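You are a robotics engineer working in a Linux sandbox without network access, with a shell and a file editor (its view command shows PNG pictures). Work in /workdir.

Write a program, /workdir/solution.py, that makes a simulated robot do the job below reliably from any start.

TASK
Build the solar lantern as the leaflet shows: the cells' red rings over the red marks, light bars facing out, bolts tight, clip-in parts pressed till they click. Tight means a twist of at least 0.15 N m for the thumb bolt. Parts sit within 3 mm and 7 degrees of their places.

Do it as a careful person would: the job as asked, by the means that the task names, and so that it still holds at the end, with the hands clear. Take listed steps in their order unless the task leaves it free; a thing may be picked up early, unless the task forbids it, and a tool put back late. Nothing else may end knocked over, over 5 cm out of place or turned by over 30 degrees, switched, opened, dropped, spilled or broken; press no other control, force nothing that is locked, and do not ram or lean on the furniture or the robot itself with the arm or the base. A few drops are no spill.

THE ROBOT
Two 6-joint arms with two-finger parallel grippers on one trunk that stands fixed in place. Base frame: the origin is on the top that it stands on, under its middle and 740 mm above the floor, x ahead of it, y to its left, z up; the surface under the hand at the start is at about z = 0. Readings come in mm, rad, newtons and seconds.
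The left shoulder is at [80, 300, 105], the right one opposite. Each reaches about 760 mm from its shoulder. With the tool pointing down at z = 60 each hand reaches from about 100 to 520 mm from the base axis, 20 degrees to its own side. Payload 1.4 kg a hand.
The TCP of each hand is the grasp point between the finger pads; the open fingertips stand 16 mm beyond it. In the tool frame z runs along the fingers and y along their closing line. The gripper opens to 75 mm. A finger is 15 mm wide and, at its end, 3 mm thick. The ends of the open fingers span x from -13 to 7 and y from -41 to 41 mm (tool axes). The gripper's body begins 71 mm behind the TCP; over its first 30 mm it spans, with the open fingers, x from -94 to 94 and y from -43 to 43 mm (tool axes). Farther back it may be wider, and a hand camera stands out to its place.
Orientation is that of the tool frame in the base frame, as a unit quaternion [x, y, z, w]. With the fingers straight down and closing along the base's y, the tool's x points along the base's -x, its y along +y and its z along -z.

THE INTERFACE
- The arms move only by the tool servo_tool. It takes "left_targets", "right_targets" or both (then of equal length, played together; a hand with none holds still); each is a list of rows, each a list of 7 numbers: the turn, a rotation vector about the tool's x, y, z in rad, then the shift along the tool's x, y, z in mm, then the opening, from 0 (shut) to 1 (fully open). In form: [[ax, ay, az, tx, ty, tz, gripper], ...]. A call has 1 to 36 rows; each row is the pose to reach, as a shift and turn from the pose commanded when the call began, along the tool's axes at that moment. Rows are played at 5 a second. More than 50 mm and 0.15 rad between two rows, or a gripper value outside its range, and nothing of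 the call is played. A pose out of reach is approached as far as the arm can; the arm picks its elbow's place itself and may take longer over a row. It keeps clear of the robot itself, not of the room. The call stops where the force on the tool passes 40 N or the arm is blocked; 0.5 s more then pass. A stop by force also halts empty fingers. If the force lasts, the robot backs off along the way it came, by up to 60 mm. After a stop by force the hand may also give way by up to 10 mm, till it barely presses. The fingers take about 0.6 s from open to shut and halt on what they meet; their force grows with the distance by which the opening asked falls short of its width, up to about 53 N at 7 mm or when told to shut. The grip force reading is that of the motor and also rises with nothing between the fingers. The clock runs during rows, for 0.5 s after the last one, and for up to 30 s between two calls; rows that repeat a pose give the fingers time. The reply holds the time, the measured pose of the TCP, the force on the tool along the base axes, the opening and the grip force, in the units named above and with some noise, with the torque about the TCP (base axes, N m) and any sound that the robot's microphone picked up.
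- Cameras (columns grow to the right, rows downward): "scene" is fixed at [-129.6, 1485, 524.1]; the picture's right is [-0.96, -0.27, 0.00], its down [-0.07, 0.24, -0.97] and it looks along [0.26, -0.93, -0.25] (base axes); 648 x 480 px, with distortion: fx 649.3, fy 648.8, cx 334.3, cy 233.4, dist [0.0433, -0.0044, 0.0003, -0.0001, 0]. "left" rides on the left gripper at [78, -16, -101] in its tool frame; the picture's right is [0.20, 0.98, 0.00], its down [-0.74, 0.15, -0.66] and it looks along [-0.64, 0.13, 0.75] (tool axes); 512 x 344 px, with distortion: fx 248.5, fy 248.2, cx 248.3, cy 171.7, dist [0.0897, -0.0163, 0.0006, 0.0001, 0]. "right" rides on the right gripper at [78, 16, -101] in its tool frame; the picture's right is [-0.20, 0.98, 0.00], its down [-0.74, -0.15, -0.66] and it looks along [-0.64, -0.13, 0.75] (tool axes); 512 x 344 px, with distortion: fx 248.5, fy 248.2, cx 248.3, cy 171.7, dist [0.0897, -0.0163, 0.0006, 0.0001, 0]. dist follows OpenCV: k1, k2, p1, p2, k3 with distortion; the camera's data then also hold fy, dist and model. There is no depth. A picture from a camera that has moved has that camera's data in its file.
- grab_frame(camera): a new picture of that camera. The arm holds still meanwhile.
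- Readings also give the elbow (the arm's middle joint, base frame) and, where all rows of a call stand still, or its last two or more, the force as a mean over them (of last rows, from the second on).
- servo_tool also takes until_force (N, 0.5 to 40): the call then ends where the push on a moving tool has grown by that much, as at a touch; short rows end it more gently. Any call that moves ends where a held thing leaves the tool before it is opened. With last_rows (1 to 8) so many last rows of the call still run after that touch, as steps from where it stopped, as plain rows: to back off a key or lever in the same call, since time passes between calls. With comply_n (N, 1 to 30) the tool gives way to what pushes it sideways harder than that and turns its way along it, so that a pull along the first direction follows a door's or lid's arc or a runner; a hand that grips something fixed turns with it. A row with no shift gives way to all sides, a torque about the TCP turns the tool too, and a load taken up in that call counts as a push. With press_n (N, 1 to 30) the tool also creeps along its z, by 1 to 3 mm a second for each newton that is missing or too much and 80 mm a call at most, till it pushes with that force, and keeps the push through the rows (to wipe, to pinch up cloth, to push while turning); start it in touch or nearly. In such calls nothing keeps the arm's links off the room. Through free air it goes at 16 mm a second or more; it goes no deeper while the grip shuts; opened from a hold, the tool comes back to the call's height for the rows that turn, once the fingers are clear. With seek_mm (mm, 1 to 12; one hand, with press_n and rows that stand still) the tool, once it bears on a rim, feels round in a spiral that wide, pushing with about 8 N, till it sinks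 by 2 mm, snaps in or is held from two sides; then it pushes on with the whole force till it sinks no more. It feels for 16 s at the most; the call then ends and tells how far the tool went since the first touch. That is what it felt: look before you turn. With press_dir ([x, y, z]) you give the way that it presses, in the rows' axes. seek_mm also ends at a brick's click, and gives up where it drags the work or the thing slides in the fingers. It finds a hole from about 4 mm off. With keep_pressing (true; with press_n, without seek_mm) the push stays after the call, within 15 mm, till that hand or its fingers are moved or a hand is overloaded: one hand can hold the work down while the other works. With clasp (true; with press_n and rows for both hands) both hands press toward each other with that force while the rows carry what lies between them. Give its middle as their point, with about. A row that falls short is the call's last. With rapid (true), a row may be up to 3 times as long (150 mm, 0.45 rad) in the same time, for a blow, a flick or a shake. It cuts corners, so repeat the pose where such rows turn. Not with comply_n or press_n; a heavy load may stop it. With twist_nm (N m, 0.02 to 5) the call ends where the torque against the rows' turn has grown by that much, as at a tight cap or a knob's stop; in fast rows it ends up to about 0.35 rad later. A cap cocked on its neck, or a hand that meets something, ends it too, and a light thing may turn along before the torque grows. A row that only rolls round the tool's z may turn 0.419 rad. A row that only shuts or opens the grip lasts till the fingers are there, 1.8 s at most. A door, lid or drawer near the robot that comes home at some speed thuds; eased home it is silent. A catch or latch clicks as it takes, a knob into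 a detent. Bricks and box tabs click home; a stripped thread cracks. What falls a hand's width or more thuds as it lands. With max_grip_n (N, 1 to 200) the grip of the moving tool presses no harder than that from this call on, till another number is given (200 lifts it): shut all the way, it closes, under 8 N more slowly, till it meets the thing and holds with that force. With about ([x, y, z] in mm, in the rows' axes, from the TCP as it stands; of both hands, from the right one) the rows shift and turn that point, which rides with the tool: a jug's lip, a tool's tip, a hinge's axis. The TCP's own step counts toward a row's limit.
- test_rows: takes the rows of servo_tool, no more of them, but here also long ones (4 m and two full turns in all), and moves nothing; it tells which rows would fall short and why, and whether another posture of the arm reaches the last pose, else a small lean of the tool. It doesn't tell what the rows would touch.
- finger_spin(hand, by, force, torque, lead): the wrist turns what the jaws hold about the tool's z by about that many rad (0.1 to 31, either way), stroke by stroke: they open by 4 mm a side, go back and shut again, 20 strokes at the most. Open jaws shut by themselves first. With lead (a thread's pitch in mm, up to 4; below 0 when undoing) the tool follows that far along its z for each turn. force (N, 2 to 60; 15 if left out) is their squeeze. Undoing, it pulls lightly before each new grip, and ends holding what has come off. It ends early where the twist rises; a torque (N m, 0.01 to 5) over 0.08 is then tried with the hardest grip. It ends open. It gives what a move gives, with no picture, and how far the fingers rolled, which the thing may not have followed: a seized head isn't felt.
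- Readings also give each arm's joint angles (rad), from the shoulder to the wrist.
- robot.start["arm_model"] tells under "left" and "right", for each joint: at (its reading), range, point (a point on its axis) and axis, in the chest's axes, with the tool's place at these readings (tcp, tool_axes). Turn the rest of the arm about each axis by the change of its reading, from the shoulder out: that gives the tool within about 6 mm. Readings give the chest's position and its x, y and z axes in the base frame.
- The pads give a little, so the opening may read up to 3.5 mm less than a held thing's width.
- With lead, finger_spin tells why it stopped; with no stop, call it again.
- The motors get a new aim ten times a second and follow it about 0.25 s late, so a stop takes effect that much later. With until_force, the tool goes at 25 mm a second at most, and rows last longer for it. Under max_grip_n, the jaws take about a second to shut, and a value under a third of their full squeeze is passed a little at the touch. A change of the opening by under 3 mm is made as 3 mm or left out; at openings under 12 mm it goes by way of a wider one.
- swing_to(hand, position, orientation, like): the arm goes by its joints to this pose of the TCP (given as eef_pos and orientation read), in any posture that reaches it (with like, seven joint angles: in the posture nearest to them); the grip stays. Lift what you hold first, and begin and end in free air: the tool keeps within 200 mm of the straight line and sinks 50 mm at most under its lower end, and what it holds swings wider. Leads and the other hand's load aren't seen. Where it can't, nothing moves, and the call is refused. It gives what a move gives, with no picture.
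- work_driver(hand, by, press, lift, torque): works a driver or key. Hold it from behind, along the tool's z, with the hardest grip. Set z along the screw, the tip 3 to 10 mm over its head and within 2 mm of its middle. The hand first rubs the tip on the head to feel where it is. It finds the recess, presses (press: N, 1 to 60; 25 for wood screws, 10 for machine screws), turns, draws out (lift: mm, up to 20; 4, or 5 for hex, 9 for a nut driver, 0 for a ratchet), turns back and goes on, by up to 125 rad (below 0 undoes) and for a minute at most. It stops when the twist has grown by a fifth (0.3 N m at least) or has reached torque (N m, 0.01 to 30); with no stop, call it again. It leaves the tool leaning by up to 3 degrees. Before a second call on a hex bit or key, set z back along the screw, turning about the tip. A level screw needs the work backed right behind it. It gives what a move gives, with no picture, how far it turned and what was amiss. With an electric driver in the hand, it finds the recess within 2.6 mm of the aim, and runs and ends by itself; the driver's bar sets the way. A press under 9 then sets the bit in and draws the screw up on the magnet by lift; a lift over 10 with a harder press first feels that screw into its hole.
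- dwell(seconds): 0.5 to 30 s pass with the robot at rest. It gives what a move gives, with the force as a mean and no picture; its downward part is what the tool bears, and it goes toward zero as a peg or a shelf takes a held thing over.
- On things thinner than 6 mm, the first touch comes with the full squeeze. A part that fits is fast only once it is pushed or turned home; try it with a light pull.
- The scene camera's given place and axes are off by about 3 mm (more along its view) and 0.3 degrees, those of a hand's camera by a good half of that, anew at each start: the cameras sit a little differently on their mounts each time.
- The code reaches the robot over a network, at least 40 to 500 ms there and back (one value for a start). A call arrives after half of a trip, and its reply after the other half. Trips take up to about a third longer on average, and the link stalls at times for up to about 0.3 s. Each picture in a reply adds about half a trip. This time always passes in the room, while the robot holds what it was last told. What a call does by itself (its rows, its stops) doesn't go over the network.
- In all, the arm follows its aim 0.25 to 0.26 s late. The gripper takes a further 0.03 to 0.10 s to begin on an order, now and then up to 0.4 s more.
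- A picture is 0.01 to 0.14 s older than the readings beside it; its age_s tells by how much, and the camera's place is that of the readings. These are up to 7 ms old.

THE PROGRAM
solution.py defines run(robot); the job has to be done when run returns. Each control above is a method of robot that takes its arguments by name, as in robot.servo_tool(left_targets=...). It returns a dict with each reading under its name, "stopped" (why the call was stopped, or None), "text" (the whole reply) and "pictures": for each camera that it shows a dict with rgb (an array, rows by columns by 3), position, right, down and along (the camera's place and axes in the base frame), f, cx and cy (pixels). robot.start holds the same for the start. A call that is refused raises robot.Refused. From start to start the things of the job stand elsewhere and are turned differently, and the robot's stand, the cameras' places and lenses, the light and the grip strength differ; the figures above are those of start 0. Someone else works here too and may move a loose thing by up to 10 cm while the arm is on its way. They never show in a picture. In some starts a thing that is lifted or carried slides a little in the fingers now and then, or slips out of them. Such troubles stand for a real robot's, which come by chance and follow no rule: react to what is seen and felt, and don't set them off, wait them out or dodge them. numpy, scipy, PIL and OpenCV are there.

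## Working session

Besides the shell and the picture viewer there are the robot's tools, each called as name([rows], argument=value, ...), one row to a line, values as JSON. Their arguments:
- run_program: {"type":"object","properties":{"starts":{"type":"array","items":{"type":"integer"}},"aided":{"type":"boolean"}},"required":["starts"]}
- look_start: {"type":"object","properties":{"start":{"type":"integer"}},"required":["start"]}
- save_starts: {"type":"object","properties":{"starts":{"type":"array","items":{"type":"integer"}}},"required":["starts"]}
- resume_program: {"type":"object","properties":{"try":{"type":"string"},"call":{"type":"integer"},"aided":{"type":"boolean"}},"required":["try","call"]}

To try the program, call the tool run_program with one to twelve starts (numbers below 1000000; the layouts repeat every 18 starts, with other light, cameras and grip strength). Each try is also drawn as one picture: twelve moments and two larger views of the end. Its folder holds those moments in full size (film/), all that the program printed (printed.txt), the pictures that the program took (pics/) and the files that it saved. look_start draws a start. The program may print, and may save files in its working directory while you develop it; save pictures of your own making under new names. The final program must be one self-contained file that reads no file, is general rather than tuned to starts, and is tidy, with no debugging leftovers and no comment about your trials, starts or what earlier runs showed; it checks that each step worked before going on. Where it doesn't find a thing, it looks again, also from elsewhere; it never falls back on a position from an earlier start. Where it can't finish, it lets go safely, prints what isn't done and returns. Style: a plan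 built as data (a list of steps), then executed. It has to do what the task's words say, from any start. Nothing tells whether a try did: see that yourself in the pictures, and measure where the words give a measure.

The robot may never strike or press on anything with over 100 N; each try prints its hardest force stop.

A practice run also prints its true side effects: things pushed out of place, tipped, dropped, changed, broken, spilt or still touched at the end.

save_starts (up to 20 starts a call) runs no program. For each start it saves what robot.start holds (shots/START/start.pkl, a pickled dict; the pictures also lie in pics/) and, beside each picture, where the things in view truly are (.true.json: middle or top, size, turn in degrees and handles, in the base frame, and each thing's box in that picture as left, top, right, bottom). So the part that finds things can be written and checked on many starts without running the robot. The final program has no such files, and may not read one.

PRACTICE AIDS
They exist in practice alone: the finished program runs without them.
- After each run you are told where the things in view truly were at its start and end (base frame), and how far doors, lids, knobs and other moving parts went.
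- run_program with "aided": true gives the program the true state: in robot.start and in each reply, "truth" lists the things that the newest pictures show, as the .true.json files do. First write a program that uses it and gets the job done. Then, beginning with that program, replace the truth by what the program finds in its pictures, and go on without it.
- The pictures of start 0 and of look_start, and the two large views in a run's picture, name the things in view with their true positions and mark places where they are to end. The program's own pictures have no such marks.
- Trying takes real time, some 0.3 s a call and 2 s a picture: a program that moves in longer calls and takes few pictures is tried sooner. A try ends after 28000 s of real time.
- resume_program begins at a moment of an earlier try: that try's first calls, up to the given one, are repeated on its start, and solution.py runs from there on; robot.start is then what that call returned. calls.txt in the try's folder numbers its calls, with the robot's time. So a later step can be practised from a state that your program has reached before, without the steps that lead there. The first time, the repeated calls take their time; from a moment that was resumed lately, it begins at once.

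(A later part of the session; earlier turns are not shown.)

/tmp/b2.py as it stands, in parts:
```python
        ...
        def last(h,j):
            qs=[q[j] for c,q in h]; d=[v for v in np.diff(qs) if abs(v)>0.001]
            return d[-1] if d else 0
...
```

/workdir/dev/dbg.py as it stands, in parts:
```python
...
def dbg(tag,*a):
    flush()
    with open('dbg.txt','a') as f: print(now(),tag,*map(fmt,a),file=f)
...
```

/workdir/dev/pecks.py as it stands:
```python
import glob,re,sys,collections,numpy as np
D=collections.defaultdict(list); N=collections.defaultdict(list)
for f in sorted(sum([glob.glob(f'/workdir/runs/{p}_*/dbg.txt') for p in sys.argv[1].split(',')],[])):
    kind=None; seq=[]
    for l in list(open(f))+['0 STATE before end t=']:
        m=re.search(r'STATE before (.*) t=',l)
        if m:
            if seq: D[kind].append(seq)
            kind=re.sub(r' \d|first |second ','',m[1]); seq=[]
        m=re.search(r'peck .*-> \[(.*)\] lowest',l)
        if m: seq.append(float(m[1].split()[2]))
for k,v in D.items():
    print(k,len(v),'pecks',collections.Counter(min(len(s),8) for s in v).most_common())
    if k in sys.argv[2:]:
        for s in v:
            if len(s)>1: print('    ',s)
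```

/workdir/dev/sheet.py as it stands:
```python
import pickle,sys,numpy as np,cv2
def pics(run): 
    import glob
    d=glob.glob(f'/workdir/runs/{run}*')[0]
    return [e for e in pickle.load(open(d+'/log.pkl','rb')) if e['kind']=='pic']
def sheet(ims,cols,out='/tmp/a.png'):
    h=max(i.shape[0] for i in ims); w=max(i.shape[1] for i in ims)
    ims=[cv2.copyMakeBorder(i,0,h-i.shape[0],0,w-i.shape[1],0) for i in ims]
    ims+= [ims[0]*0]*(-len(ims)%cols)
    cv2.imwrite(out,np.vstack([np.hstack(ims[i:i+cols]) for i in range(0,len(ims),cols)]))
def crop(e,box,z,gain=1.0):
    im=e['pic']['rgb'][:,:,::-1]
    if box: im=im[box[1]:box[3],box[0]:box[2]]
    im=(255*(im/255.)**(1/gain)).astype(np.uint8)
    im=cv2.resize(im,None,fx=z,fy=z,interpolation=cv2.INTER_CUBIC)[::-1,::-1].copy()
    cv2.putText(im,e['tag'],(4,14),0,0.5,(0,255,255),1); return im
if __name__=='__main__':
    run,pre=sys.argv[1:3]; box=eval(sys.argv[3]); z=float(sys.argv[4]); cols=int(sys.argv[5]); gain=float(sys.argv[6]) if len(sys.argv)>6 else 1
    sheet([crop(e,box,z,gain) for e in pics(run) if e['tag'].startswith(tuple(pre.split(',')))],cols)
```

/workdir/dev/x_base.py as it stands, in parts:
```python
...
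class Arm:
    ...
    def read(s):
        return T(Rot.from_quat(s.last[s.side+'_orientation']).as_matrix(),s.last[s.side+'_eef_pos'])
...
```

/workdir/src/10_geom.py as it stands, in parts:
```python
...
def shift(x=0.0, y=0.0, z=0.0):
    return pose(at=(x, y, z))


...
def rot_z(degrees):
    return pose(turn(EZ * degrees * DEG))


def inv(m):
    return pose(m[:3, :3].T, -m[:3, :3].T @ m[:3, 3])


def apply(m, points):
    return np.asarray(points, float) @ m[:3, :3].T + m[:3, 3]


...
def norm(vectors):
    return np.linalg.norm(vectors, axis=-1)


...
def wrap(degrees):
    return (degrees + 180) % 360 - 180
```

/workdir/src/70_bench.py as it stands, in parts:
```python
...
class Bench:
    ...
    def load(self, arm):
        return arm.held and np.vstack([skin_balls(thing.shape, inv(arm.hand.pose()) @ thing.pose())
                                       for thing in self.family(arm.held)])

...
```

```bash
cd /workdir; python3 dev/check.py 041 | cut -c1-200; for d in runs/041_*; do echo "${d: -2} $(grep -h ' tighten \| screw ' $d/dbg.txt | grep -v STATE | awk '{if($2=="screw") printf "| %s n%s lean%s: ",$3,$4,$6; else printf "%s ", substr($3,1,1)}') sweepsF=$(grep -c 'sweep False' $d/dbg.txt)"; done; grep -n "TROUBLE\|CRASH\|MISSED\|leant\|REFUSED\|crack\|thud\|NO TRAVEL" runs/041_*/dbg.txt | cut -c1-170; python3 dev/pecks.py 041 | cut -c1-200
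```

```text
041_start69 clicks ok {} []
041_start70 clicks ok {} []
041_start72 clicks ok {} []
041_start75 clicks ok {} []
041_start76 clicks ok {} []
041_start81 clicks ok {} []
041_start82 clicks ok {} []
041_start83 clicks ok {} []
041_start85 clicks ok {} []
041_start89 clicks ok {} []
69 | left n17 lean15: T T | left n21 lean5: T T  sweepsF=2
70 | right n16 lean10: T T | left n21 lean5: T T  sweepsF=2
72 | left n15 lean30: F T T | left n16 lean15: T T  sweepsF=3
75 | right n18 lean10: T T | right n18 lean10: T T  sweepsF=2
76 | right n20 lean5: T T | right n17 lean10: T T  sweepsF=2
81 | left n16 lean10: F F T T | left n11 lean15: T T  sweepsF=4
82 | right n17 lean22: T T | left n19 lean10: T T  sweepsF=2
83 | left n21 lean5: T T | left n16 lean15: T T  sweepsF=2
85 | left n21 lean5: T T | left n17 lean5: T T  sweepsF=2
89 | right n21 lean0: T T | right n21 lean5: T T  sweepsF=2
runs/041_start70/dbg.txt:139:268 NO TRAVEL left
runs/041_start70/dbg.txt:140:268 NO TRAVEL left
runs/041_start72/dbg.txt:214:380 NO TRAVEL left
runs/041_start72/dbg.txt:215:380 NO TRAVEL left
runs/041_start72/dbg.txt:216:380 NO TRAVEL left
runs/041_start75/dbg.txt:80:161 MISSED deck true [399.0, 106.0, 20.0] yaw -91.0 tilt 0 (belief [412.4 170.9 19.8] -88) on foot [-10.6 186.9 20. ]
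runs/041_start75/dbg.txt:283:525 NO TRAVEL left
runs/041_start83/dbg.txt:74:140 MISSED stopper no truth
runs/041_start83/dbg.txt:92:164 MISSED stopper no truth
runs/041_start83/dbg.txt:259:458 NO TRAVEL left
cell 20 pecks [(1, 19), (2, 1)]
dimmer board 10 pecks [(1, 7), (2, 3)]
deck 10 pecks [(1, 10)]
port stopper 10 pecks [(2, 8), (3, 2)]
dimmer knob 10 pecks [(2, 10)]
lamp core 10 pecks [(1, 9), (4, 1)]
light bar 40 pecks [(1, 34), (2, 5), (4, 1)]
globe 10 pecks [(1, 10)]
mirror disc 10 pecks [(1, 10)]
pillar 20 pecks [(1, 16), (2, 3), (3, 1)]
roof 10 pecks [(1, 9), (2, 1)]
thumb bolt 20 pecks [(1, 15), (3, 2), (4, 2), (6, 1)]
solar panel 10 pecks [(1, 10)]
handle 11 pecks [(1, 6), (8, 2), (2, 1), (6, 1), (4, 1)]
```

View /workdir/runs/041_start69/film.png

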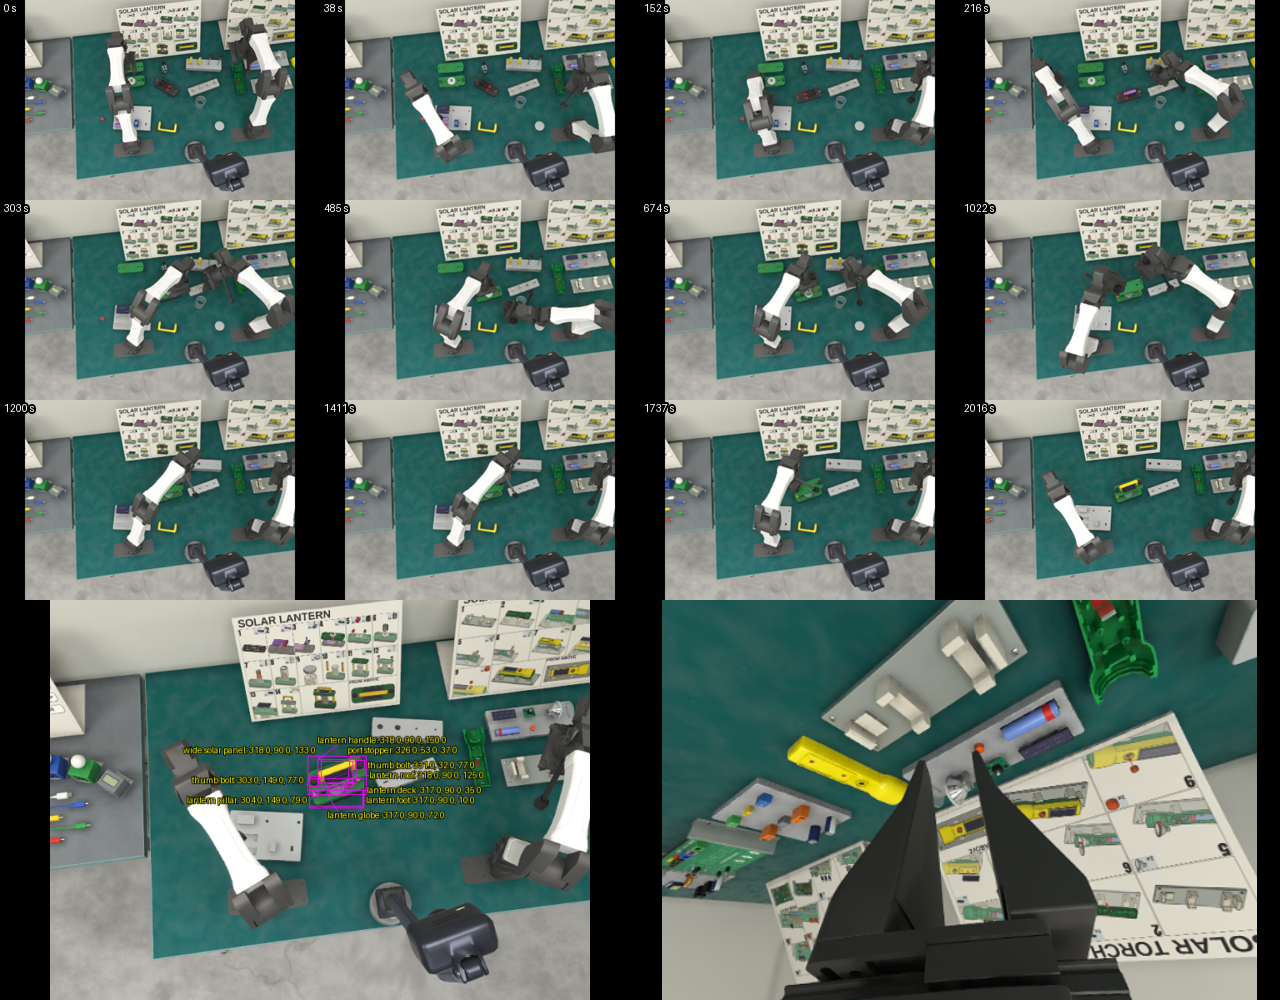

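```bash
cd /workdir; cat > dev/audit.py <<'E'
exec(open('/workdir/dev/all.py').read())
for d in sorted(glob.glob(f'/workdir/runs/{sys.argv[1]}_*')):
    log=pickle.load(open(d+'/log.pkl','rb')); bars={}; cells={}; last={}
    for c,n,k,r in log:
        T=r.get('truth') or []
        f=[x for x in T if x['name']=='lantern foot'] or [x for x in T if x['name']=='lantern deck' and abs(x['centre'][2]-35)<1.5]
        if n!='grab_frame' or not f: continue
        F=inv(shift(*f[0]['centre'][:2])@rot_z(f[0]['yaw']))
        for x in T:
            p=apply(F,x['centre']); y=wrap(x['yaw']-f[0]['yaw'])
            if x['name']=='light bar' and norm(p[:2])<14 and abs(p[2]-70)<3: bars[round(np.degrees(np.arctan2(p[1],p[0]))/90)%4]=int(wrap(y-90-np.degrees(np.arctan2(p[1],p[0]))))
            if x['name']=='lantern cell' and norm(p[:2])<20 and p[2]<16: cells[int(np.sign(p[1]))]=int(y)
            if norm(p[:2])<65 and 'holder' not in x['name']: last[x['name'].split()[-1]+(str(int(np.sign(p[0]))) if x['name'].split()[-1] in('bolt','pillar') else '')]=(p.round().astype(int).tolist(),x.get('tilt'))
    marks=[l for l in open(d+'/dbg.txt') if ' lead foot' in l]
    print(d[-2:],'bars off-out deg',list(bars.values()),'cells',sorted(cells.items()),marks[-1].split('False')[-1].strip() if marks else '',{k:last.get(k) for k in('board','knob','panel','handle')})
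E
python3 dev/audit.py 041; grep -n " lead foot" runs/041_start69/dbg.txt | head -3
```

```text
69 bars off-out deg [-3, 1, 6, 0] cells [(-1, 0), (1, 0)] [[14.40 -11.10] [14.40 11.10]] {'board': ([38, 0, 29], 0), 'knob': ([38, 0, 44], 0), 'panel': None, 'handle': None}
70 bars off-out deg [-5, -6, 6, 11] cells [(-1, 0), (1, 0)] [[14.40 -11.10] [14.40 11.10]] {'board': ([38, 1, 29], 0), 'knob': ([38, 1, 44], 0), 'panel': None, 'handle': None}
72 bars off-out deg [0, 0, 0, 0] cells [(-1, 0), (1, 0)] [[14.40 -11.10] [14.40 11.10]] {'board': ([37, 0, 29], 0), 'knob': ([37, 0, 44], 0), 'panel': None, 'handle': None}
75 bars off-out deg [1, -6, -2, 1] cells [(-1, 0), (1, -1)] [[14.40 -11.10] [14.40 11.10]] {'board': ([38, 0, 29], 0), 'knob': ([38, 0, 44], 0), 'panel': None, 'handle': None}
76 bars off-out deg [6, 3, -3, -2] cells [(-1, 1), (1, 0)] [[14.40 -11.10] [14.40 11.10]] {'board': ([38, -1, 29], 0), 'knob': ([38, -1, 44], 0), 'panel': None, 'handle': None}
81 bars off-out deg [3, 4, 4, -5] cells [(-1, 0), (1, 1)] [[14.40 -11.10] [14.40 11.10]] {'board': ([38, -1, 29], 0), 'knob': ([38, -1, 44], 0), 'panel': None, 'handle': None}
82 bars off-out deg [2, 2, -2, 0] cells [(-1, 0), (1, -1)] [[14.40 -11.10] [14.40 11.10]] {'board': ([38, 0, 29], 0), 'knob': ([38, 0, 44], 0), 'panel': None, 'handle': None}
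83 bars off-out deg [6, -4, -4, 1] cells [(-1, 0), (1, 0)] [[14.40 -11.10] [14.40 11.10]] {'board': ([39, -1, 29], 0), 'knob': ([38, 0, 44], 0), 'panel': None, 'handle': None}
85 bars off-out deg [0, -8, 0, 0] cells [(-1, 0), (1, 0)] [[14.40 -11.10] [14.40 11.10]] {'board': ([38, 0, 29], 0), 'knob': ([38, 0, 44], 0), 'panel': None, 'handle': None}
89 bars off-out deg [8, -2, -7, 3] cells [(-1, 0), (1, -1)] [[14.40 -11.10] [14.40 11.10]] {'board': ([37, 1, 29], 0), 'knob': ([37, 1, 44], 0), 'panel': None, 'handle': None}
13:34 lead foot 0.00 False [[14.40 -11.10] [14.40 11.10]]
```

```bash
cd /workdir; awk '/STATE before handle/{f=1} f' runs/041_start69/dbg.txt | cut -c1-190 | sed 's/ lowest.*//' | head -70
```

```text
928 STATE before handle t=2444 cpu=240 mb=402
928 take handle right c14.5 w10 | lean 16 x-16 o20 c8.7 | lean 90 x0 o22 c2.6 no truth
931 see r handle 0.67 [-0.6 1.6 0.7 0.  0.2 0.1]
940 see r handle 0.78 [-2.8 1.1 0.3 0.2 0.3 0.9]
940 held w 8.1 no truth
944 see r deck 0.65 [1.6 -1.5 0.7 -0.2 -0.1 0.3]; roof 0.62; handle 0.49
943 see l foot 0.52 [-0.9 0.7 0.7 0.1 0.1 0.2]; deck 0.72 [-0.6 -1.2 -0.3 0. -0. -0.7]; roof 0.82 [-0.9 -0.4 0.4 0.2 -0.3 0.1]; handle 0.64 [2.7 3.9 2.4 0. 0.7 2.9]
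945 SETBACK the handle does not lie in the fingers as planned
945 STATE before handle t=2461 cpu=242 mb=402
949 see r foot 0.40; deck 0.66; roof 0.63; handle 0.51
948 see l foot 0.73; deck 0.79; roof 0.82; handle 0.65
952 see r foot 0.57; deck 0.70; roof 0.68; handle 0.46
951 see l foot 0.71; deck 0.78; roof 0.83; handle 0.66
952 insert doubt 0.57
955 peck [0. 0.] -> [0.8 -0.5 10.1 -0.6 -1.1 -0. ]
958 peck [-0.5 0.2] -> [0.3 0.2 9.4 -0.4 -0.6 -0.3]
961 peck [-0. -0.9] -> [0.7 -0.3 9.7 -0.4 -1.3 0.3]
965 see r foot 0.47; deck 0.69; roof 0.67; handle 0.52
964 see l roof 0.70 [1.1 -0.5 0.2 -0. -0. -0. ]; handle 0.62
967 peck [0.5 0.4] -> [1.5 -1.4 9.7 -0.5 -1.2 -0.4]
970 peck [-1.2 -0.7] -> [0.3 1.  9.8 -0.7 -1.2 0. ]
973 peck [0.9 -1.1] -> [-0.9 -1.1 9.4 -0.3 -1. -0.5]
976 peck [-0.5 1. ] -> [1.6 -0.  9.1 -0.3 -1.  0.2]
980 see r deck 0.67; roof 0.66; handle 0.45
979 see l foot 0.41; deck 0.51 [0.1 -3.4 0.8 0.2 -0.5 1.2]; roof 0.62 [-1.3 -2.2 0.1 0.8 -0.6 -0.4]; handle 0.68 [2.3 2.2 0.  0.7 -0.8 -4.3]
982 peck [-0.8 -1.6] -> [0.5 1.4 8.4 -0.5 -0.7 -0.1]
985 peck [1.5 -0. ] -> [0.6 -1.3 7.6 -0.2 -0.9 0.3]
988 peck [-1.4 0.1] -> [2.3 0.4 7.2 -0.6 -1.6 -0.3]
991 peck [0.7 -2.3] -> [0.6 -0.2 6.9 -0.7 -1.4 0.8]
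995 see r foot 0.26; deck 0.64; roof 0.65; handle 0.56 [-2.2 1.2 -0.1 0.4 0.5 -0.9]
994 see l foot 0.70; deck 0.77; roof 0.81; handle 0.67
997 peck [0.7 0.8] -> [0.5 -1.4 7. -0.5 -0.7 -0.7]
1000 peck [-1.7 -1.5] -> [-0.8 1.2 6. -0.3 -0.7 0.3]
1003 peck [1.8 -0.9] -> [-0.6 -1.9 8.4 -0.3 -0.5 -0.4]
1006 peck [-1.3 1.3] -> [0.5 -0.2 6. -0.5 -0.9 0.2]
1007 SETBACK the handle does not go in
1007 STATE before handle t=2561 cpu=247 mb=402
1011 see r deck 0.64; roof 0.71; handle 0.56
1010 see l deck 0.48 [1.5 1.2 -0.4 0.1 -0.2 -0.4]; roof 0.84 [1.2 0.4 -0.3 0. -0. -0.1]; handle 0.33
1014 see r deck 0.67; roof 0.72; handle 0.52
1013 see l foot 0.50 [-0.4 1.  0.6 0.1 0.  0.2]; deck 0.76 [0.8 -1.2 -0.5 0.  0. -0.3]; roof 0.73; handle 0.88
1017 see r deck 0.59 [0.9 0. -0. -0. -0. -0.2]; roof 0.63; handle 0.51
1016 see l foot 0.24; deck 0.76; roof 0.72; handle 0.79 [0.8 -0.8 0. -0.3 0.1 -0.4]
1017 insert doubt 0.47
1020 peck [0. 0.] -> [-0.1 -0.2 5.7 -0.5 -0.7 -0.1]
1023 peck [-0.5 0.4] -> [-0.1 -0.5 3.1 -0.3 -0.5 -0.3]
1023 release [-0.1 -0.5 3.1 -0.3 -0.5 -0.3]
1024 # heard: snap | stopped in row 8 (right hand): the arm was blocked; the commanded pose is now the measured one
1025 push 22 [-2.8 0.7 -3.7]
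1028 clicked
1032 STATE end t=2598 cpu=251 mb=402
```

```bash
cd /workdir; diff -r src bak/src_041 && echo same; cat dev/mk.sh; dev/mk.sh; wc solution.py; python3 -c "import ast,sys; ast.parse(open('solution.py').read())"; grep -n -i "truth\|open(\|pickle\|np.load\|imread\|imwrite\|dbg" solution.py | head -20
```

```text
same
#!/bin/bash
# builds solution.py from src and the given dev files
cd /workdir; python3 - "$@" <<'P'
import glob,sys
open('solution.py','w').write('\n\n'.join(open(f).read() for f in sorted(glob.glob('src/*.py'))+['dev/'+a+'.py' for a in sys.argv[1:]]))
P
python3 -m py_compile solution.py
  3449  20993 176022 solution.py
```

run_program(starts=[73,74,77,78,79,80,84,86,87,88], aided=false)

```text
start 73: the program ran to its end; ended at 2174 s after 1039 calls; force stops 0; side effects: none; picture: runs/042_start73/film.png
truly, at the start (base frame, mm): lantern foot middle [282.0, -100.0, 10.0], turned 101.0 degrees; dimmer board middle [260.0, 216.0, 37.0], turned -95.0 degrees; lantern deck middle [423.0, 264.0, 20.0], turned -80.0 degrees; light bar middle [367.0, -120.0, 29.0], turned -90.0 degrees; light bar middle [367.0, -162.0, 29.0], turned -90.0 degrees; light bar middle [367.0, -204.0, 29.0], turned -90.0 degrees; light bar middle [367.0, -246.0, 29.0], turned -90.0 degrees; lantern globe middle [155.0, 73.0, 37.0], turned 25.0 degrees; mirror disc middle [359.0, -319.0, 9.0], turned 177.0 degrees; lantern pillar middle [437.0, -100.0, 54.0], turned -80.0 degrees; lantern pillar middle [445.0, -147.0, 54.0], turned -80.0 degrees; lantern roof middle [510.0, 188.0, 8.0], turned -92.0 degrees; lantern cell middle [252.0, 293.0, 16.0], turned -95.0 degrees; lantern cell middle [288.0, 290.0, 16.0], turned 85.0 degrees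; dimmer knob middle [277.0, -280.0, 8.0], turned 42.0 degrees; thumb bolt middle [455.0, -197.0, 74.0], turned -80.0 degrees
truly, at the end (base frame, mm): lantern foot middle [388.0, -8.0, 10.0], turned 162.0 degrees; lantern deck middle [388.0, -8.0, 35.0], turned 162.0 degrees; lamp core middle [388.0, -8.0, 59.0], turned 162.0 degrees; light bar middle [392.0, 3.0, 70.0], turned 162.0 degrees; light bar middle [378.0, -5.0, 70.0], turned -108.0 degrees; light bar middle [385.0, -18.0, 70.0], turned -18.0 degrees; light bar middle [399.0, -12.0, 70.0], turned 72.0 degrees; lantern globe middle [388.0, -8.0, 72.0], turned 127.0 degrees; mirror disc middle [388.0, -8.0, 109.0], turned 0.0 degrees; lantern pillar middle [445.0, -27.0, 79.0], turned -34.0 degrees; lantern pillar middle [331.0, 11.0, 79.0], turned -108.0 degrees; lantern roof middle [388.0, -8.0, 125.0], turned -19.0 degrees; dimmer knob middle [352.0, 3.0, 44.0], turned 146.0 degrees; port stopper middle [424.0, -20.0, 37.0], turned 162.0 degrees; thumb bolt middle [445.0, -27.0, 77.0], turned -78.0 degrees; thumb bolt middle [331.0, 11.0, 77.0], turned -60.0 degrees
The lantern is built.

start 74: the program ran to its end; ended at 2060 s after 1035 calls; force stops 0; side effects: none; picture: runs/042_start74/film.png
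truly, at the start (base frame, mm): lantern foot middle [380.0, 12.0, 10.0], turned 96.0 degrees; dimmer board middle [232.0, 219.0, 37.0], turned -92.0 degrees; lantern deck middle [382.0, 273.0, 20.0], turned -90.0 degrees; lamp core middle [239.0, -283.0, 19.0], turned -25.0 degrees; light bar middle [404.0, -160.0, 29.0], turned -90.0 degrees; light bar middle [404.0, -202.0, 29.0], turned -90.0 degrees; light bar middle [404.0, -244.0, 29.0], turned -90.0 degrees; light bar middle [404.0, -286.0, 29.0], turned -90.0 degrees; lantern globe middle [233.0, -179.0, 37.0], turned 76.0 degrees; mirror disc middle [332.0, -315.0, 9.0], turned 169.0 degrees; lantern pillar middle [492.0, -113.0, 54.0], turned -91.0 degrees; lantern pillar middle [491.0, -161.0, 54.0], turned -91.0 degrees; lantern roof middle [501.0, 150.0, 8.0], turned -88.0 degrees; lantern cell middle [221.0, 296.0, 16.0], turned -92.0 degrees; lantern cell middle [257.0, 294.0, 16.0], turned 88.0 degrees; dimmer knob middle [446.0, 21.0, 8.0], turned 119.0 degrees
truly, at the end (base frame, mm): lantern foot middle [345.0, 66.0, 10.0], turned 0.0 degrees; lantern deck middle [344.0, 66.0, 35.0], turned 0.0 degrees; lamp core middle [344.0, 67.0, 59.0], turned -90.0 degrees; light bar middle [344.0, 56.0, 70.0], turned 0.0 degrees; light bar middle [345.0, 78.0, 70.0], turned 180.0 degrees; light bar middle [333.0, 67.0, 70.0], turned -90.0 degrees; lantern globe middle [345.0, 66.0, 72.0], turned 143.0 degrees; mirror disc middle [345.0, 66.0, 109.0], turned 158.0 degrees; lantern pillar middle [284.0, 66.0, 79.0], turned -105.0 degrees; lantern pillar middle [404.0, 66.0, 79.0], turned 45.0 degrees; lantern roof middle [345.0, 66.0, 125.0], turned 0.0 degrees; dimmer knob middle [383.0, 67.0, 44.0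], turned -6.0 degrees; port stopper middle [306.0, 66.0, 37.0], turned -180.0 degrees; thumb bolt middle [285.0, 66.0, 77.0], turned -89.0 degrees; thumb bolt middle [405.0, 66.0, 77.0], turned -75.0 degrees; wide solar panel middle [345.0, 66.0, 133.0], turned 180.0 degrees
The lantern is built.

start 77: the program ran to its end; ended at 2005 s after 980 calls; force stops 0; side effects: none; picture: runs/042_start77/film.png
truly, at the start (base frame, mm): lantern foot middle [421.0, 96.0, 10.0], turned 151.0 degrees; dimmer board middle [288.0, 326.0, 37.0], turned -85.0 degrees; lantern deck middle [241.0, 94.0, 20.0], turned -135.0 degrees; lamp core middle [398.0, 204.0, 19.0], turned 130.0 degrees; light bar middle [391.0, -43.0, 29.0], turned -102.0 degrees; light bar middle [383.0, -84.0, 29.0], turned -102.0 degrees; light bar middle [374.0, -126.0, 29.0], turned -102.0 degrees; light bar middle [366.0, -167.0, 29.0], turned -102.0 degrees; lantern globe middle [93.0, -104.0, 37.0], turned 87.0 degrees; mirror disc middle [280.0, -109.0, 9.0], turned -155.0 degrees; lantern pillar middle [499.0, -1.0, 54.0], turned -96.0 degrees; lantern pillar middle [494.0, -48.0, 54.0], turned -96.0 degrees; lantern roof middle [488.0, 250.0, 8.0], turned -106.0 degrees; lantern cell middle [267.0, 401.0, 16.0], turned -85.0 degrees; lantern cell middle [303.0, 404.0, 16.0], turned 95.0 degrees; dimmer knob middle [426.0, 418.0, 8.0], turned -160.0 degrees
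truly, at the end (base frame, mm): lantern foot middle [316.0, 31.0, 10.0], turned 18.0 degrees; lantern deck middle [316.0, 32.0, 35.0], turned 19.0 degrees; lamp core middle [315.0, 32.0, 59.0], turned 108.0 degrees; light bar middle [312.0, 42.0, 70.0], turned -162.0 degrees; lantern globe middle [315.0, 32.0, 72.0], turned -96.0 degrees; mirror disc middle [316.0, 32.0, 109.0], turned 77.0 degrees; lantern pillar middle [259.0, 13.0, 79.0], turned -87.0 degrees; lantern pillar middle [373.0, 51.0, 79.0], turned -117.0 degrees; lantern roof middle [316.0, 32.0, 125.0], turned -162.0 degrees; dimmer knob middle [351.0, 44.0, 44.0], turned 115.0 degrees; port stopper middle [279.0, 20.0, 37.0], turned -161.0 degrees; thumb bolt middle [259.0, 13.0, 77.0], turned -82.0 degrees; thumb bolt middle [373.0, 50.0, 77.0], turned -98.0 degrees; wide solar panel middle [316.0, 32.0, 133.0], turned -162.0 degrees; lantern handle middle [316.0, 32.0, 150.0], turned -162.0 degrees; lantern parts holder middle [317.0, 353.0, 10.0], turned -85.0 degrees
handle: the handle slipped out of the fingers; trying again
The lantern is built.

start 78: the program ran to its end; ended at 1577 s after 772 calls; force stops 0; side effects: none; picture: runs/042_start78/film.png
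truly, at the start (base frame, mm): lantern foot middle [319.0, -64.0, 10.0], turned -124.0 degrees; dimmer board middle [265.0, 94.0, 37.0], turned -90.0 degrees; lantern deck middle [427.0, 146.0, 20.0], turned -93.0 degrees; lamp core middle [405.0, -405.0, 19.0], turned 68.0 degrees; light bar middle [398.0, -187.0, 29.0], turned -99.0 degrees; light bar middle [391.0, -228.0, 29.0], turned -99.0 degrees; light bar middle [384.0, -270.0, 29.0], turned -99.0 degrees; light bar middle [377.0, -311.0, 29.0], turned -99.0 degrees; mirror disc middle [237.0, -203.0, 9.0], turned -4.0 degrees; lantern pillar middle [481.0, -191.0, 54.0], turned -95.0 degrees; lantern pillar middle [477.0, -239.0, 54.0], turned -95.0 degrees; lantern roof middle [505.0, 91.0, 8.0], turned -89.0 degrees; lantern cell middle [251.0, 170.0, 16.0], turned -90.0 degrees; lantern cell middle [287.0, 170.0, 16.0], turned 90.0 degrees; dimmer knob middle [316.0, -206.0, 8.0], turned 25.0 degrees; port stopper middle [437.0, -28.0, 6.0], turned 147.0 degrees
truly, at the end (base frame, mm): lantern foot middle [293.0, -70.0, 10.0], turned -39.0 degrees; lantern deck middle [293.0, -69.0, 35.0], turned -39.0 degrees; lamp core middle [292.0, -69.0, 59.0], turned 52.0 degrees; light bar middle [285.0, -77.0, 70.0], turned -38.0 degrees; lantern globe middle [292.0, -70.0, 72.0], turned 21.0 degrees; mirror disc middle [292.0, -70.0, 109.0], turned -92.0 degrees; lantern pillar middle [257.0, -29.0, 79.0], turned -69.0 degrees; lantern pillar middle [344.0, -102.0, 79.0], turned 63.0 degrees; lantern roof middle [210.0, -74.0, 23.0], turned -47.0 degrees; dimmer knob middle [322.0, -93.0, 44.0], turned -28.0 degrees; port stopper middle [263.0, -45.0, 37.0], turned -39.0 degrees; thumb bolt middle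 [388.0, 33.0, 7.0], turned -24.0 degrees; thumb bolt middle [469.0, -341.0, 74.0], turned -95.0 degrees; wide solar panel middle [335.0, 169.0, 22.0], turned -90.0 degrees; lantern handle middle [126.0, 27.0, 7.0], turned -131.0 degrees; green torch shell middle [358.0, -501.0, 11.0], turned -2.0 degrees
mirror disc: the disc does not sit right; trying again
thumb bolt 1: the lantern is not where it was; trying again
Stopped: the foot is not to be found
Not done: thumb bolt 1, thumb bolt 2, tightening thumb bolt 1, tightening thumb bolt 2, solar panel, handle

start 79: the program ran to its end; ended at 2189 s after 1036 calls; force stops 0; side effects: none; picture: runs/042_start79/film.png
truly, at the start (base frame, mm): lantern foot middle [270.0, -19.0, 10.0], turned -6.0 degrees; dimmer board middle [265.0, 194.0, 37.0], turned -90.0 degrees; lantern deck middle [413.0, 129.0, 20.0], turned -84.0 degrees; lamp core middle [540.0, -279.0, 19.0], turned -22.0 degrees; light bar middle [290.0, -105.0, 29.0], turned -76.0 degrees; light bar middle [300.0, -146.0, 29.0], turned -76.0 degrees; light bar middle [310.0, -187.0, 29.0], turned -76.0 degrees; light bar middle [320.0, -228.0, 29.0], turned -76.0 degrees; lantern globe middle [415.0, -10.0, 37.0], turned -49.0 degrees; mirror disc middle [135.0, -224.0, 9.0], turned 174.0 degrees; lantern pillar middle [441.0, -111.0, 54.0], turned -92.0 degrees; lantern pillar middle [439.0, -159.0, 54.0], turned -92.0 degrees; lantern roof middle [506.0, 229.0, 8.0], turned -88.0 degrees; lantern cell middle [251.0, 270.0, 16.0], turned -90.0 degrees; lantern cell middle [287.0, 270.0, 16.0], turned 90.0 degrees; dimmer knob middle [377.0, -90.0, 8.0], turned 74.0 degrees
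truly, at the end (base frame, mm): lantern foot middle [279.0, 59.0, 10.0], turned -9.0 degrees; lantern deck middle [279.0, 59.0, 35.0], turned -9.0 degrees; lamp core middle [279.0, 59.0, 59.0], turned -99.0 degrees; light bar middle [281.0, 70.0, 70.0], turned 171.0 degrees; light bar middle [268.0, 61.0, 70.0], turned -99.0 degrees; lantern globe middle [279.0, 59.0, 72.0], turned -110.0 degrees; mirror disc middle [279.0, 58.0, 109.0], turned -39.0 degrees; lantern pillar middle [220.0, 68.0, 79.0], turned -100.0 degrees; lantern pillar middle [338.0, 49.0, 79.0], turned 36.0 degrees; lantern roof middle [279.0, 59.0, 125.0], turned -9.0 degrees; dimmer knob middle [316.0, 53.0, 44.0], turned -2.0 degrees; port stopper middle [241.0, 65.0, 37.0], turned -9.0 degrees; thumb bolt middle [220.0, 69.0, 77.0], turned -146.0 degrees; thumb bolt middle [338.0, 49.0, 77.0], turned -136.0 degrees; wide solar panel middle [279.0, 59.0, 133.0], turned -9.0 degrees; lantern handle middle [279.0, 59.0, 150.0], turned 171.0 degrees
The lantern is built.

start 80: the program ran to its end; ended at 1830 s after 908 calls; force stops 0; side effects: none; picture: runs/042_start80/film.png
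truly, at the start (base frame, mm): lantern foot middle [195.0, -160.0, 10.0], turned -173.0 degrees; dimmer board middle [188.0, 114.0, 37.0], turned -76.0 degrees; lantern deck middle [380.0, 201.0, 20.0], turned -112.0 degrees; lamp core middle [244.0, -259.0, 19.0], turned -36.0 degrees; light bar middle [379.0, -108.0, 29.0], turned -95.0 degrees; light bar middle [375.0, -149.0, 29.0], turned -95.0 degrees; light bar middle [371.0, -191.0, 29.0], turned -95.0 degrees; light bar middle [367.0, -233.0, 29.0], turned -95.0 degrees; lantern globe middle [177.0, -33.0, 37.0], turned -167.0 degrees; mirror disc middle [320.0, -315.0, 9.0], turned 2.0 degrees; lantern pillar middle [495.0, -105.0, 54.0], turned -103.0 degrees; lantern pillar middle [484.0, -152.0, 54.0], turned -103.0 degrees; lantern roof middle [506.0, 191.0, 8.0], turned -88.0 degrees; lantern cell middle [157.0, 184.0, 16.0], turned -76.0 degrees; lantern cell middle [191.0, 193.0, 16.0], turned 104.0 degrees; dimmer knob middle [462.0, 7.0, 8.0], turned -22.0 degrees
truly, at the end (base frame, mm): lantern foot middle [262.0, -109.0, 10.0], turned -36.0 degrees; lantern deck middle [262.0, -109.0, 35.0], turned -36.0 degrees; lamp core middle [262.0, -109.0, 59.0], turned 54.0 degrees; light bar middle [256.0, -117.0, 70.0], turned -36.0 degrees; light bar middle [271.0, -115.0, 70.0], turned 54.0 degrees; light bar middle [269.0, -100.0, 70.0], turned 144.0 degrees; light bar middle [253.0, -103.0, 70.0], turned -126.0 degrees; lantern globe middle [262.0, -109.0, 72.0], turned -106.0 degrees; mirror disc middle [262.0, -109.0, 109.0], turned 16.0 degrees; lantern pillar middle [214.0, -74.0, 79.0], turned -51.0 degrees; lantern roof middle [262.0, -109.0, 125.0], turned -36.0 degrees; dimmer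 knob middle [293.0, -131.0, 44.0], turned -33.0 degrees; port stopper middle [232.0, -87.0, 37.0], turned 143.0 degrees; thumb bolt middle [214.0, -74.0, 77.0], turned -86.0 degrees; thumb bolt middle [311.0, -144.0, 77.0], turned -94.0 degrees; wide solar panel middle [262.0, -109.0, 133.0], turned -36.0 degrees
The lantern is built.

start 84: the program ran to its end; ended at 1971 s after 1005 calls; force stops 0; side effects: none; picture: runs/042_start84/film.png
truly, at the start (base frame, mm): lantern foot middle [146.0, -64.0, 10.0], turned -12.0 degrees; dimmer board middle [231.0, 218.0, 37.0], turned -91.0 degrees; lantern deck middle [389.0, 233.0, 20.0], turned -93.0 degrees; lamp core middle [191.0, -210.0, 19.0], turned -125.0 degrees; light bar middle [341.0, -167.0, 29.0], turned -111.0 degrees; light bar middle [325.0, -206.0, 29.0], turned -111.0 degrees; light bar middle [310.0, -245.0, 29.0], turned -111.0 degrees; light bar middle [295.0, -285.0, 29.0], turned -111.0 degrees; lantern globe middle [223.0, 29.0, 37.0], turned 175.0 degrees; mirror disc middle [326.0, -69.0, 9.0], turned -158.0 degrees; lantern pillar middle [447.0, -134.0, 54.0], turned -88.0 degrees; lantern pillar middle [448.0, -182.0, 54.0], turned -88.0 degrees; lantern roof middle [499.0, 228.0, 8.0], turned -89.0 degrees; lantern cell middle [218.0, 294.0, 16.0], turned -91.0 degrees; lantern cell middle [254.0, 294.0, 16.0], turned 89.0 degrees; dimmer knob middle [311.0, -5.0, 8.0], turned -97.0 degrees
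truly, at the end (base frame, mm): lantern foot middle [227.0, -117.0, 10.0], turned -39.0 degrees; lantern deck middle [227.0, -117.0, 35.0], turned -39.0 degrees; lamp core middle [227.0, -117.0, 59.0], turned -129.0 degrees; light bar middle [220.0, -125.0, 70.0], turned -39.0 degrees; light bar middle [235.0, -124.0, 70.0], turned 51.0 degrees; light bar middle [234.0, -108.0, 70.0], turned 141.0 degrees; light bar middle [219.0, -110.0, 70.0], turned -129.0 degrees; lantern globe middle [227.0, -117.0, 72.0], turned 149.0 degrees; mirror disc middle [227.0, -117.0, 109.0], turned -127.0 degrees; lantern pillar middle [181.0, -79.0, 79.0], turned -54.0 degrees; lantern roof middle [227.0, -117.0, 125.0], turned -39.0 degrees; port stopper middle [198.0, -93.0, 37.0], turned 141.0 degrees; thumb bolt middle [181.0, -79.0, 77.0], turned -82.0 degrees; thumb bolt middle [274.0, -155.0, 77.0], turned -122.0 degrees; wide solar panel middle [227.0, -117.0, 133.0], turned -40.0 degrees; lantern handle middle [227.0, -117.0, 150.0], turned -39.0 degrees
port stopper: the stopper is not where it was; trying again
lamp core: the core does not lie in the fingers as planned; trying again
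The lantern is built.

start 86: the program ran to its end; ended at 2133 s after 999 calls; force stops 0; side effects: none; picture: runs/042_start86/film.png
truly, at the start (base frame, mm): lantern foot middle [276.0, -85.0, 10.0], turned -88.0 degrees; dimmer board middle [265.0, 94.0, 37.0], turned -90.0 degrees; lantern deck middle [421.0, 63.0, 20.0], turned 82.0 degrees; light bar middle [380.0, -188.0, 29.0], turned -101.0 degrees; light bar middle [372.0, -229.0, 29.0], turned -101.0 degrees; light bar middle [364.0, -271.0, 29.0], turned -101.0 degrees; light bar middle [356.0, -312.0, 29.0], turned -101.0 degrees; lantern globe middle [381.0, -90.0, 37.0], turned -120.0 degrees; mirror disc middle [235.0, -408.0, 9.0], turned 85.0 degrees; lantern pillar middle [458.0, -252.0, 54.0], turned -78.0 degrees; lantern pillar middle [468.0, -299.0, 54.0], turned -78.0 degrees; lantern roof middle [506.0, 65.0, 8.0], turned -92.0 degrees; lantern cell middle [287.0, 170.0, 16.0], turned 90.0 degrees; port stopper middle [237.0, -190.0, 6.0], turned 135.0 degrees; thumb bolt middle [480.0, -349.0, 74.0], turned -78.0 degrees; thumb bolt middle [490.0, -400.0, 74.0], turned -78.0 degrees
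truly, at the end (base frame, mm): lantern foot middle [264.0, -113.0, 10.0], turned 140.0 degrees; lantern deck middle [264.0, -113.0, 35.0], turned 140.0 degrees; lamp core middle [263.0, -113.0, 59.0], turned 50.0 degrees; light bar middle [271.0, -105.0, 70.0], turned 140.0 degrees; light bar middle [255.0, -106.0, 70.0], turned -130.0 degrees; light bar middle [256.0, -122.0, 70.0], turned -40.0 degrees; light bar middle [272.0, -120.0, 70.0], turned 50.0 degrees; lantern globe middle [264.0, -113.0, 72.0], turned -116.0 degrees; mirror disc middle [263.0, -112.0, 109.0], turned -104.0 degrees; lantern pillar middle [309.0, -151.0, 79.0], turned -115.0 degrees; lantern pillar middle [218.0, -74.0, 79.0], turned -31.0 degrees; lantern roof middle [263.0, -113.0, 125.0], turned -40.0 degrees; dimmer knob middle [234.0, -88.0, 44.0], turned 69.0 degrees; port stopper middle [293.0, -137.0, 37.0], turned 140.0 degrees; thumb bolt middle [309.0, -151.0, 77.0], turned -60.0 degrees; thumb bolt middle [218.0, -74.0, 77.0], turned -57.0 degrees
The lantern is built.

start 87: the program ran to its end; ended at 1806 s after 923 calls; force stops 0; side effects: none; picture: runs/042_start87/film.png
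truly, at the start (base frame, mm): lantern foot middle [366.0, 94.0, 10.0], turned -130.0 degrees; dimmer board middle [182.0, 273.0, 37.0], turned -100.0 degrees; lantern deck middle [418.0, 275.0, 20.0], turned -91.0 degrees; lamp core middle [466.0, 91.0, 19.0], turned 10.0 degrees; lantern globe middle [245.0, -67.0, 37.0], turned -6.0 degrees; mirror disc middle [115.0, -147.0, 9.0], turned -176.0 degrees; lantern pillar middle [476.0, -52.0, 54.0], turned -101.0 degrees; lantern pillar middle [467.0, -99.0, 54.0], turned -101.0 degrees; lantern roof middle [501.0, 274.0, 8.0], turned -92.0 degrees; lantern cell middle [182.0, 350.0, 16.0], turned -100.0 degrees; lantern cell middle [217.0, 344.0, 16.0], turned 80.0 degrees; dimmer knob middle [513.0, 89.0, 8.0], turned -18.0 degrees; thumb bolt middle [458.0, -149.0, 74.0], turned -101.0 degrees; thumb bolt middle [448.0, -200.0, 74.0], turned -101.0 degrees; wide solar panel middle [264.0, 335.0, 22.0], turned -100.0 degrees; lantern handle middle [147.0, 118.0, 7.0], turned -105.0 degrees
truly, at the end (base frame, mm): lantern foot middle [317.0, 90.0, 10.0], turned 101.0 degrees; lantern deck middle [317.0, 90.0, 35.0], turned 101.0 degrees; lamp core middle [317.0, 90.0, 59.0], turned -79.0 degrees; lantern globe middle [317.0, 90.0, 72.0], turned 20.0 degrees; lantern pillar middle [329.0, 31.0, 79.0], turned -58.0 degrees; lantern pillar middle [307.0, 149.0, 79.0], turned -109.0 degrees; lantern roof middle [318.0, 90.0, 125.0], turned 101.0 degrees; dimmer knob middle [310.0, 127.0, 44.0], turned -111.0 degrees; thumb bolt middle [328.0, 31.0, 77.0], turned -75.0 degrees; thumb bolt middle [306.0, 149.0, 77.0], turned -102.0 degrees; wide solar panel middle [318.0, 90.0, 133.0], turned 101.0 degrees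; lantern handle middle [318.0, 90.0, 150.0], turned 101.0 degrees; lantern parts holder middle [218.0, 291.0, 10.0], turned -100.0 degrees; green torch shell middle [358.0, -301.0, 11.0], turned -2.0 degrees; torch cell middle [423.0, -397.0, 18.0], turned 90.0 degrees; push button middle [421.0, -467.0, 19.0], turned -90.0 degrees
roof: the roof does not lie in the fingers as planned; trying again
The lantern is built.

start 88: the program ran to its end; ended at 2215 s after 991 calls; force stops 0; side effects: none; picture: runs/042_start88/film.png
truly, at the start (base frame, mm): lantern foot middle [175.0, -73.0, 10.0], turned -174.0 degrees; dimmer board middle [191.0, 209.0, 37.0], turned -105.0 degrees; lantern deck middle [415.0, 234.0, 20.0], turned -95.0 degrees; lamp core middle [273.0, -263.0, 19.0], turned -112.0 degrees; light bar middle [359.0, -146.0, 29.0], turned -102.0 degrees; light bar middle [351.0, -188.0, 29.0], turned -102.0 degrees; light bar middle [342.0, -229.0, 29.0], turned -102.0 degrees; light bar middle [334.0, -270.0, 29.0], turned -102.0 degrees; lantern globe middle [317.0, -59.0, 37.0], turned 169.0 degrees; mirror disc middle [599.0, -262.0, 9.0], turned 169.0 degrees; lantern pillar middle [484.0, -82.0, 54.0], turned -85.0 degrees; lantern pillar middle [488.0, -130.0, 54.0], turned -85.0 degrees; lantern roof middle [502.0, 172.0, 8.0], turned -92.0 degrees; lantern cell middle [198.0, 286.0, 16.0], turned -105.0 degrees; lantern cell middle [233.0, 276.0, 16.0], turned 75.0 degrees; dimmer knob middle [420.0, -283.0, 8.0], turned 27.0 degrees
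truly, at the end (base frame, mm): lantern foot middle [211.0, -110.0, 10.0], turned -38.0 degrees; lantern deck middle [211.0, -111.0, 35.0], turned -38.0 degrees; lamp core middle [211.0, -111.0, 59.0], turned -38.0 degrees; light bar middle [204.0, -119.0, 70.0], turned -38.0 degrees; light bar middle [219.0, -117.0, 70.0], turned 52.0 degrees; light bar middle [217.0, -102.0, 70.0], turned 142.0 degrees; light bar middle [202.0, -104.0, 70.0], turned -128.0 degrees; lantern globe middle [211.0, -111.0, 72.0], turned 143.0 degrees; mirror disc middle [211.0, -111.0, 109.0], turned -144.0 degrees; lantern pillar middle [163.0, -74.0, 79.0], turned -53.0 degrees; lantern roof middle [211.0, -111.0, 125.0], turned -38.0 degrees; port stopper middle [181.0, -88.0, 37.0], turned 142.0 degrees; thumb bolt middle [164.0, -74.0, 77.0], turned -63.0 degrees; thumb bolt middle [259.0, -147.0, 77.0], turned -81.0 degrees; wide solar panel middle [211.0, -111.0, 133.0], turned 142.0 degrees; lantern handle middle [211.0, -111.0, 150.0], turned -38.0 degrees
dimmer knob: the knob is not where it was; trying again
The lantern is built.
```

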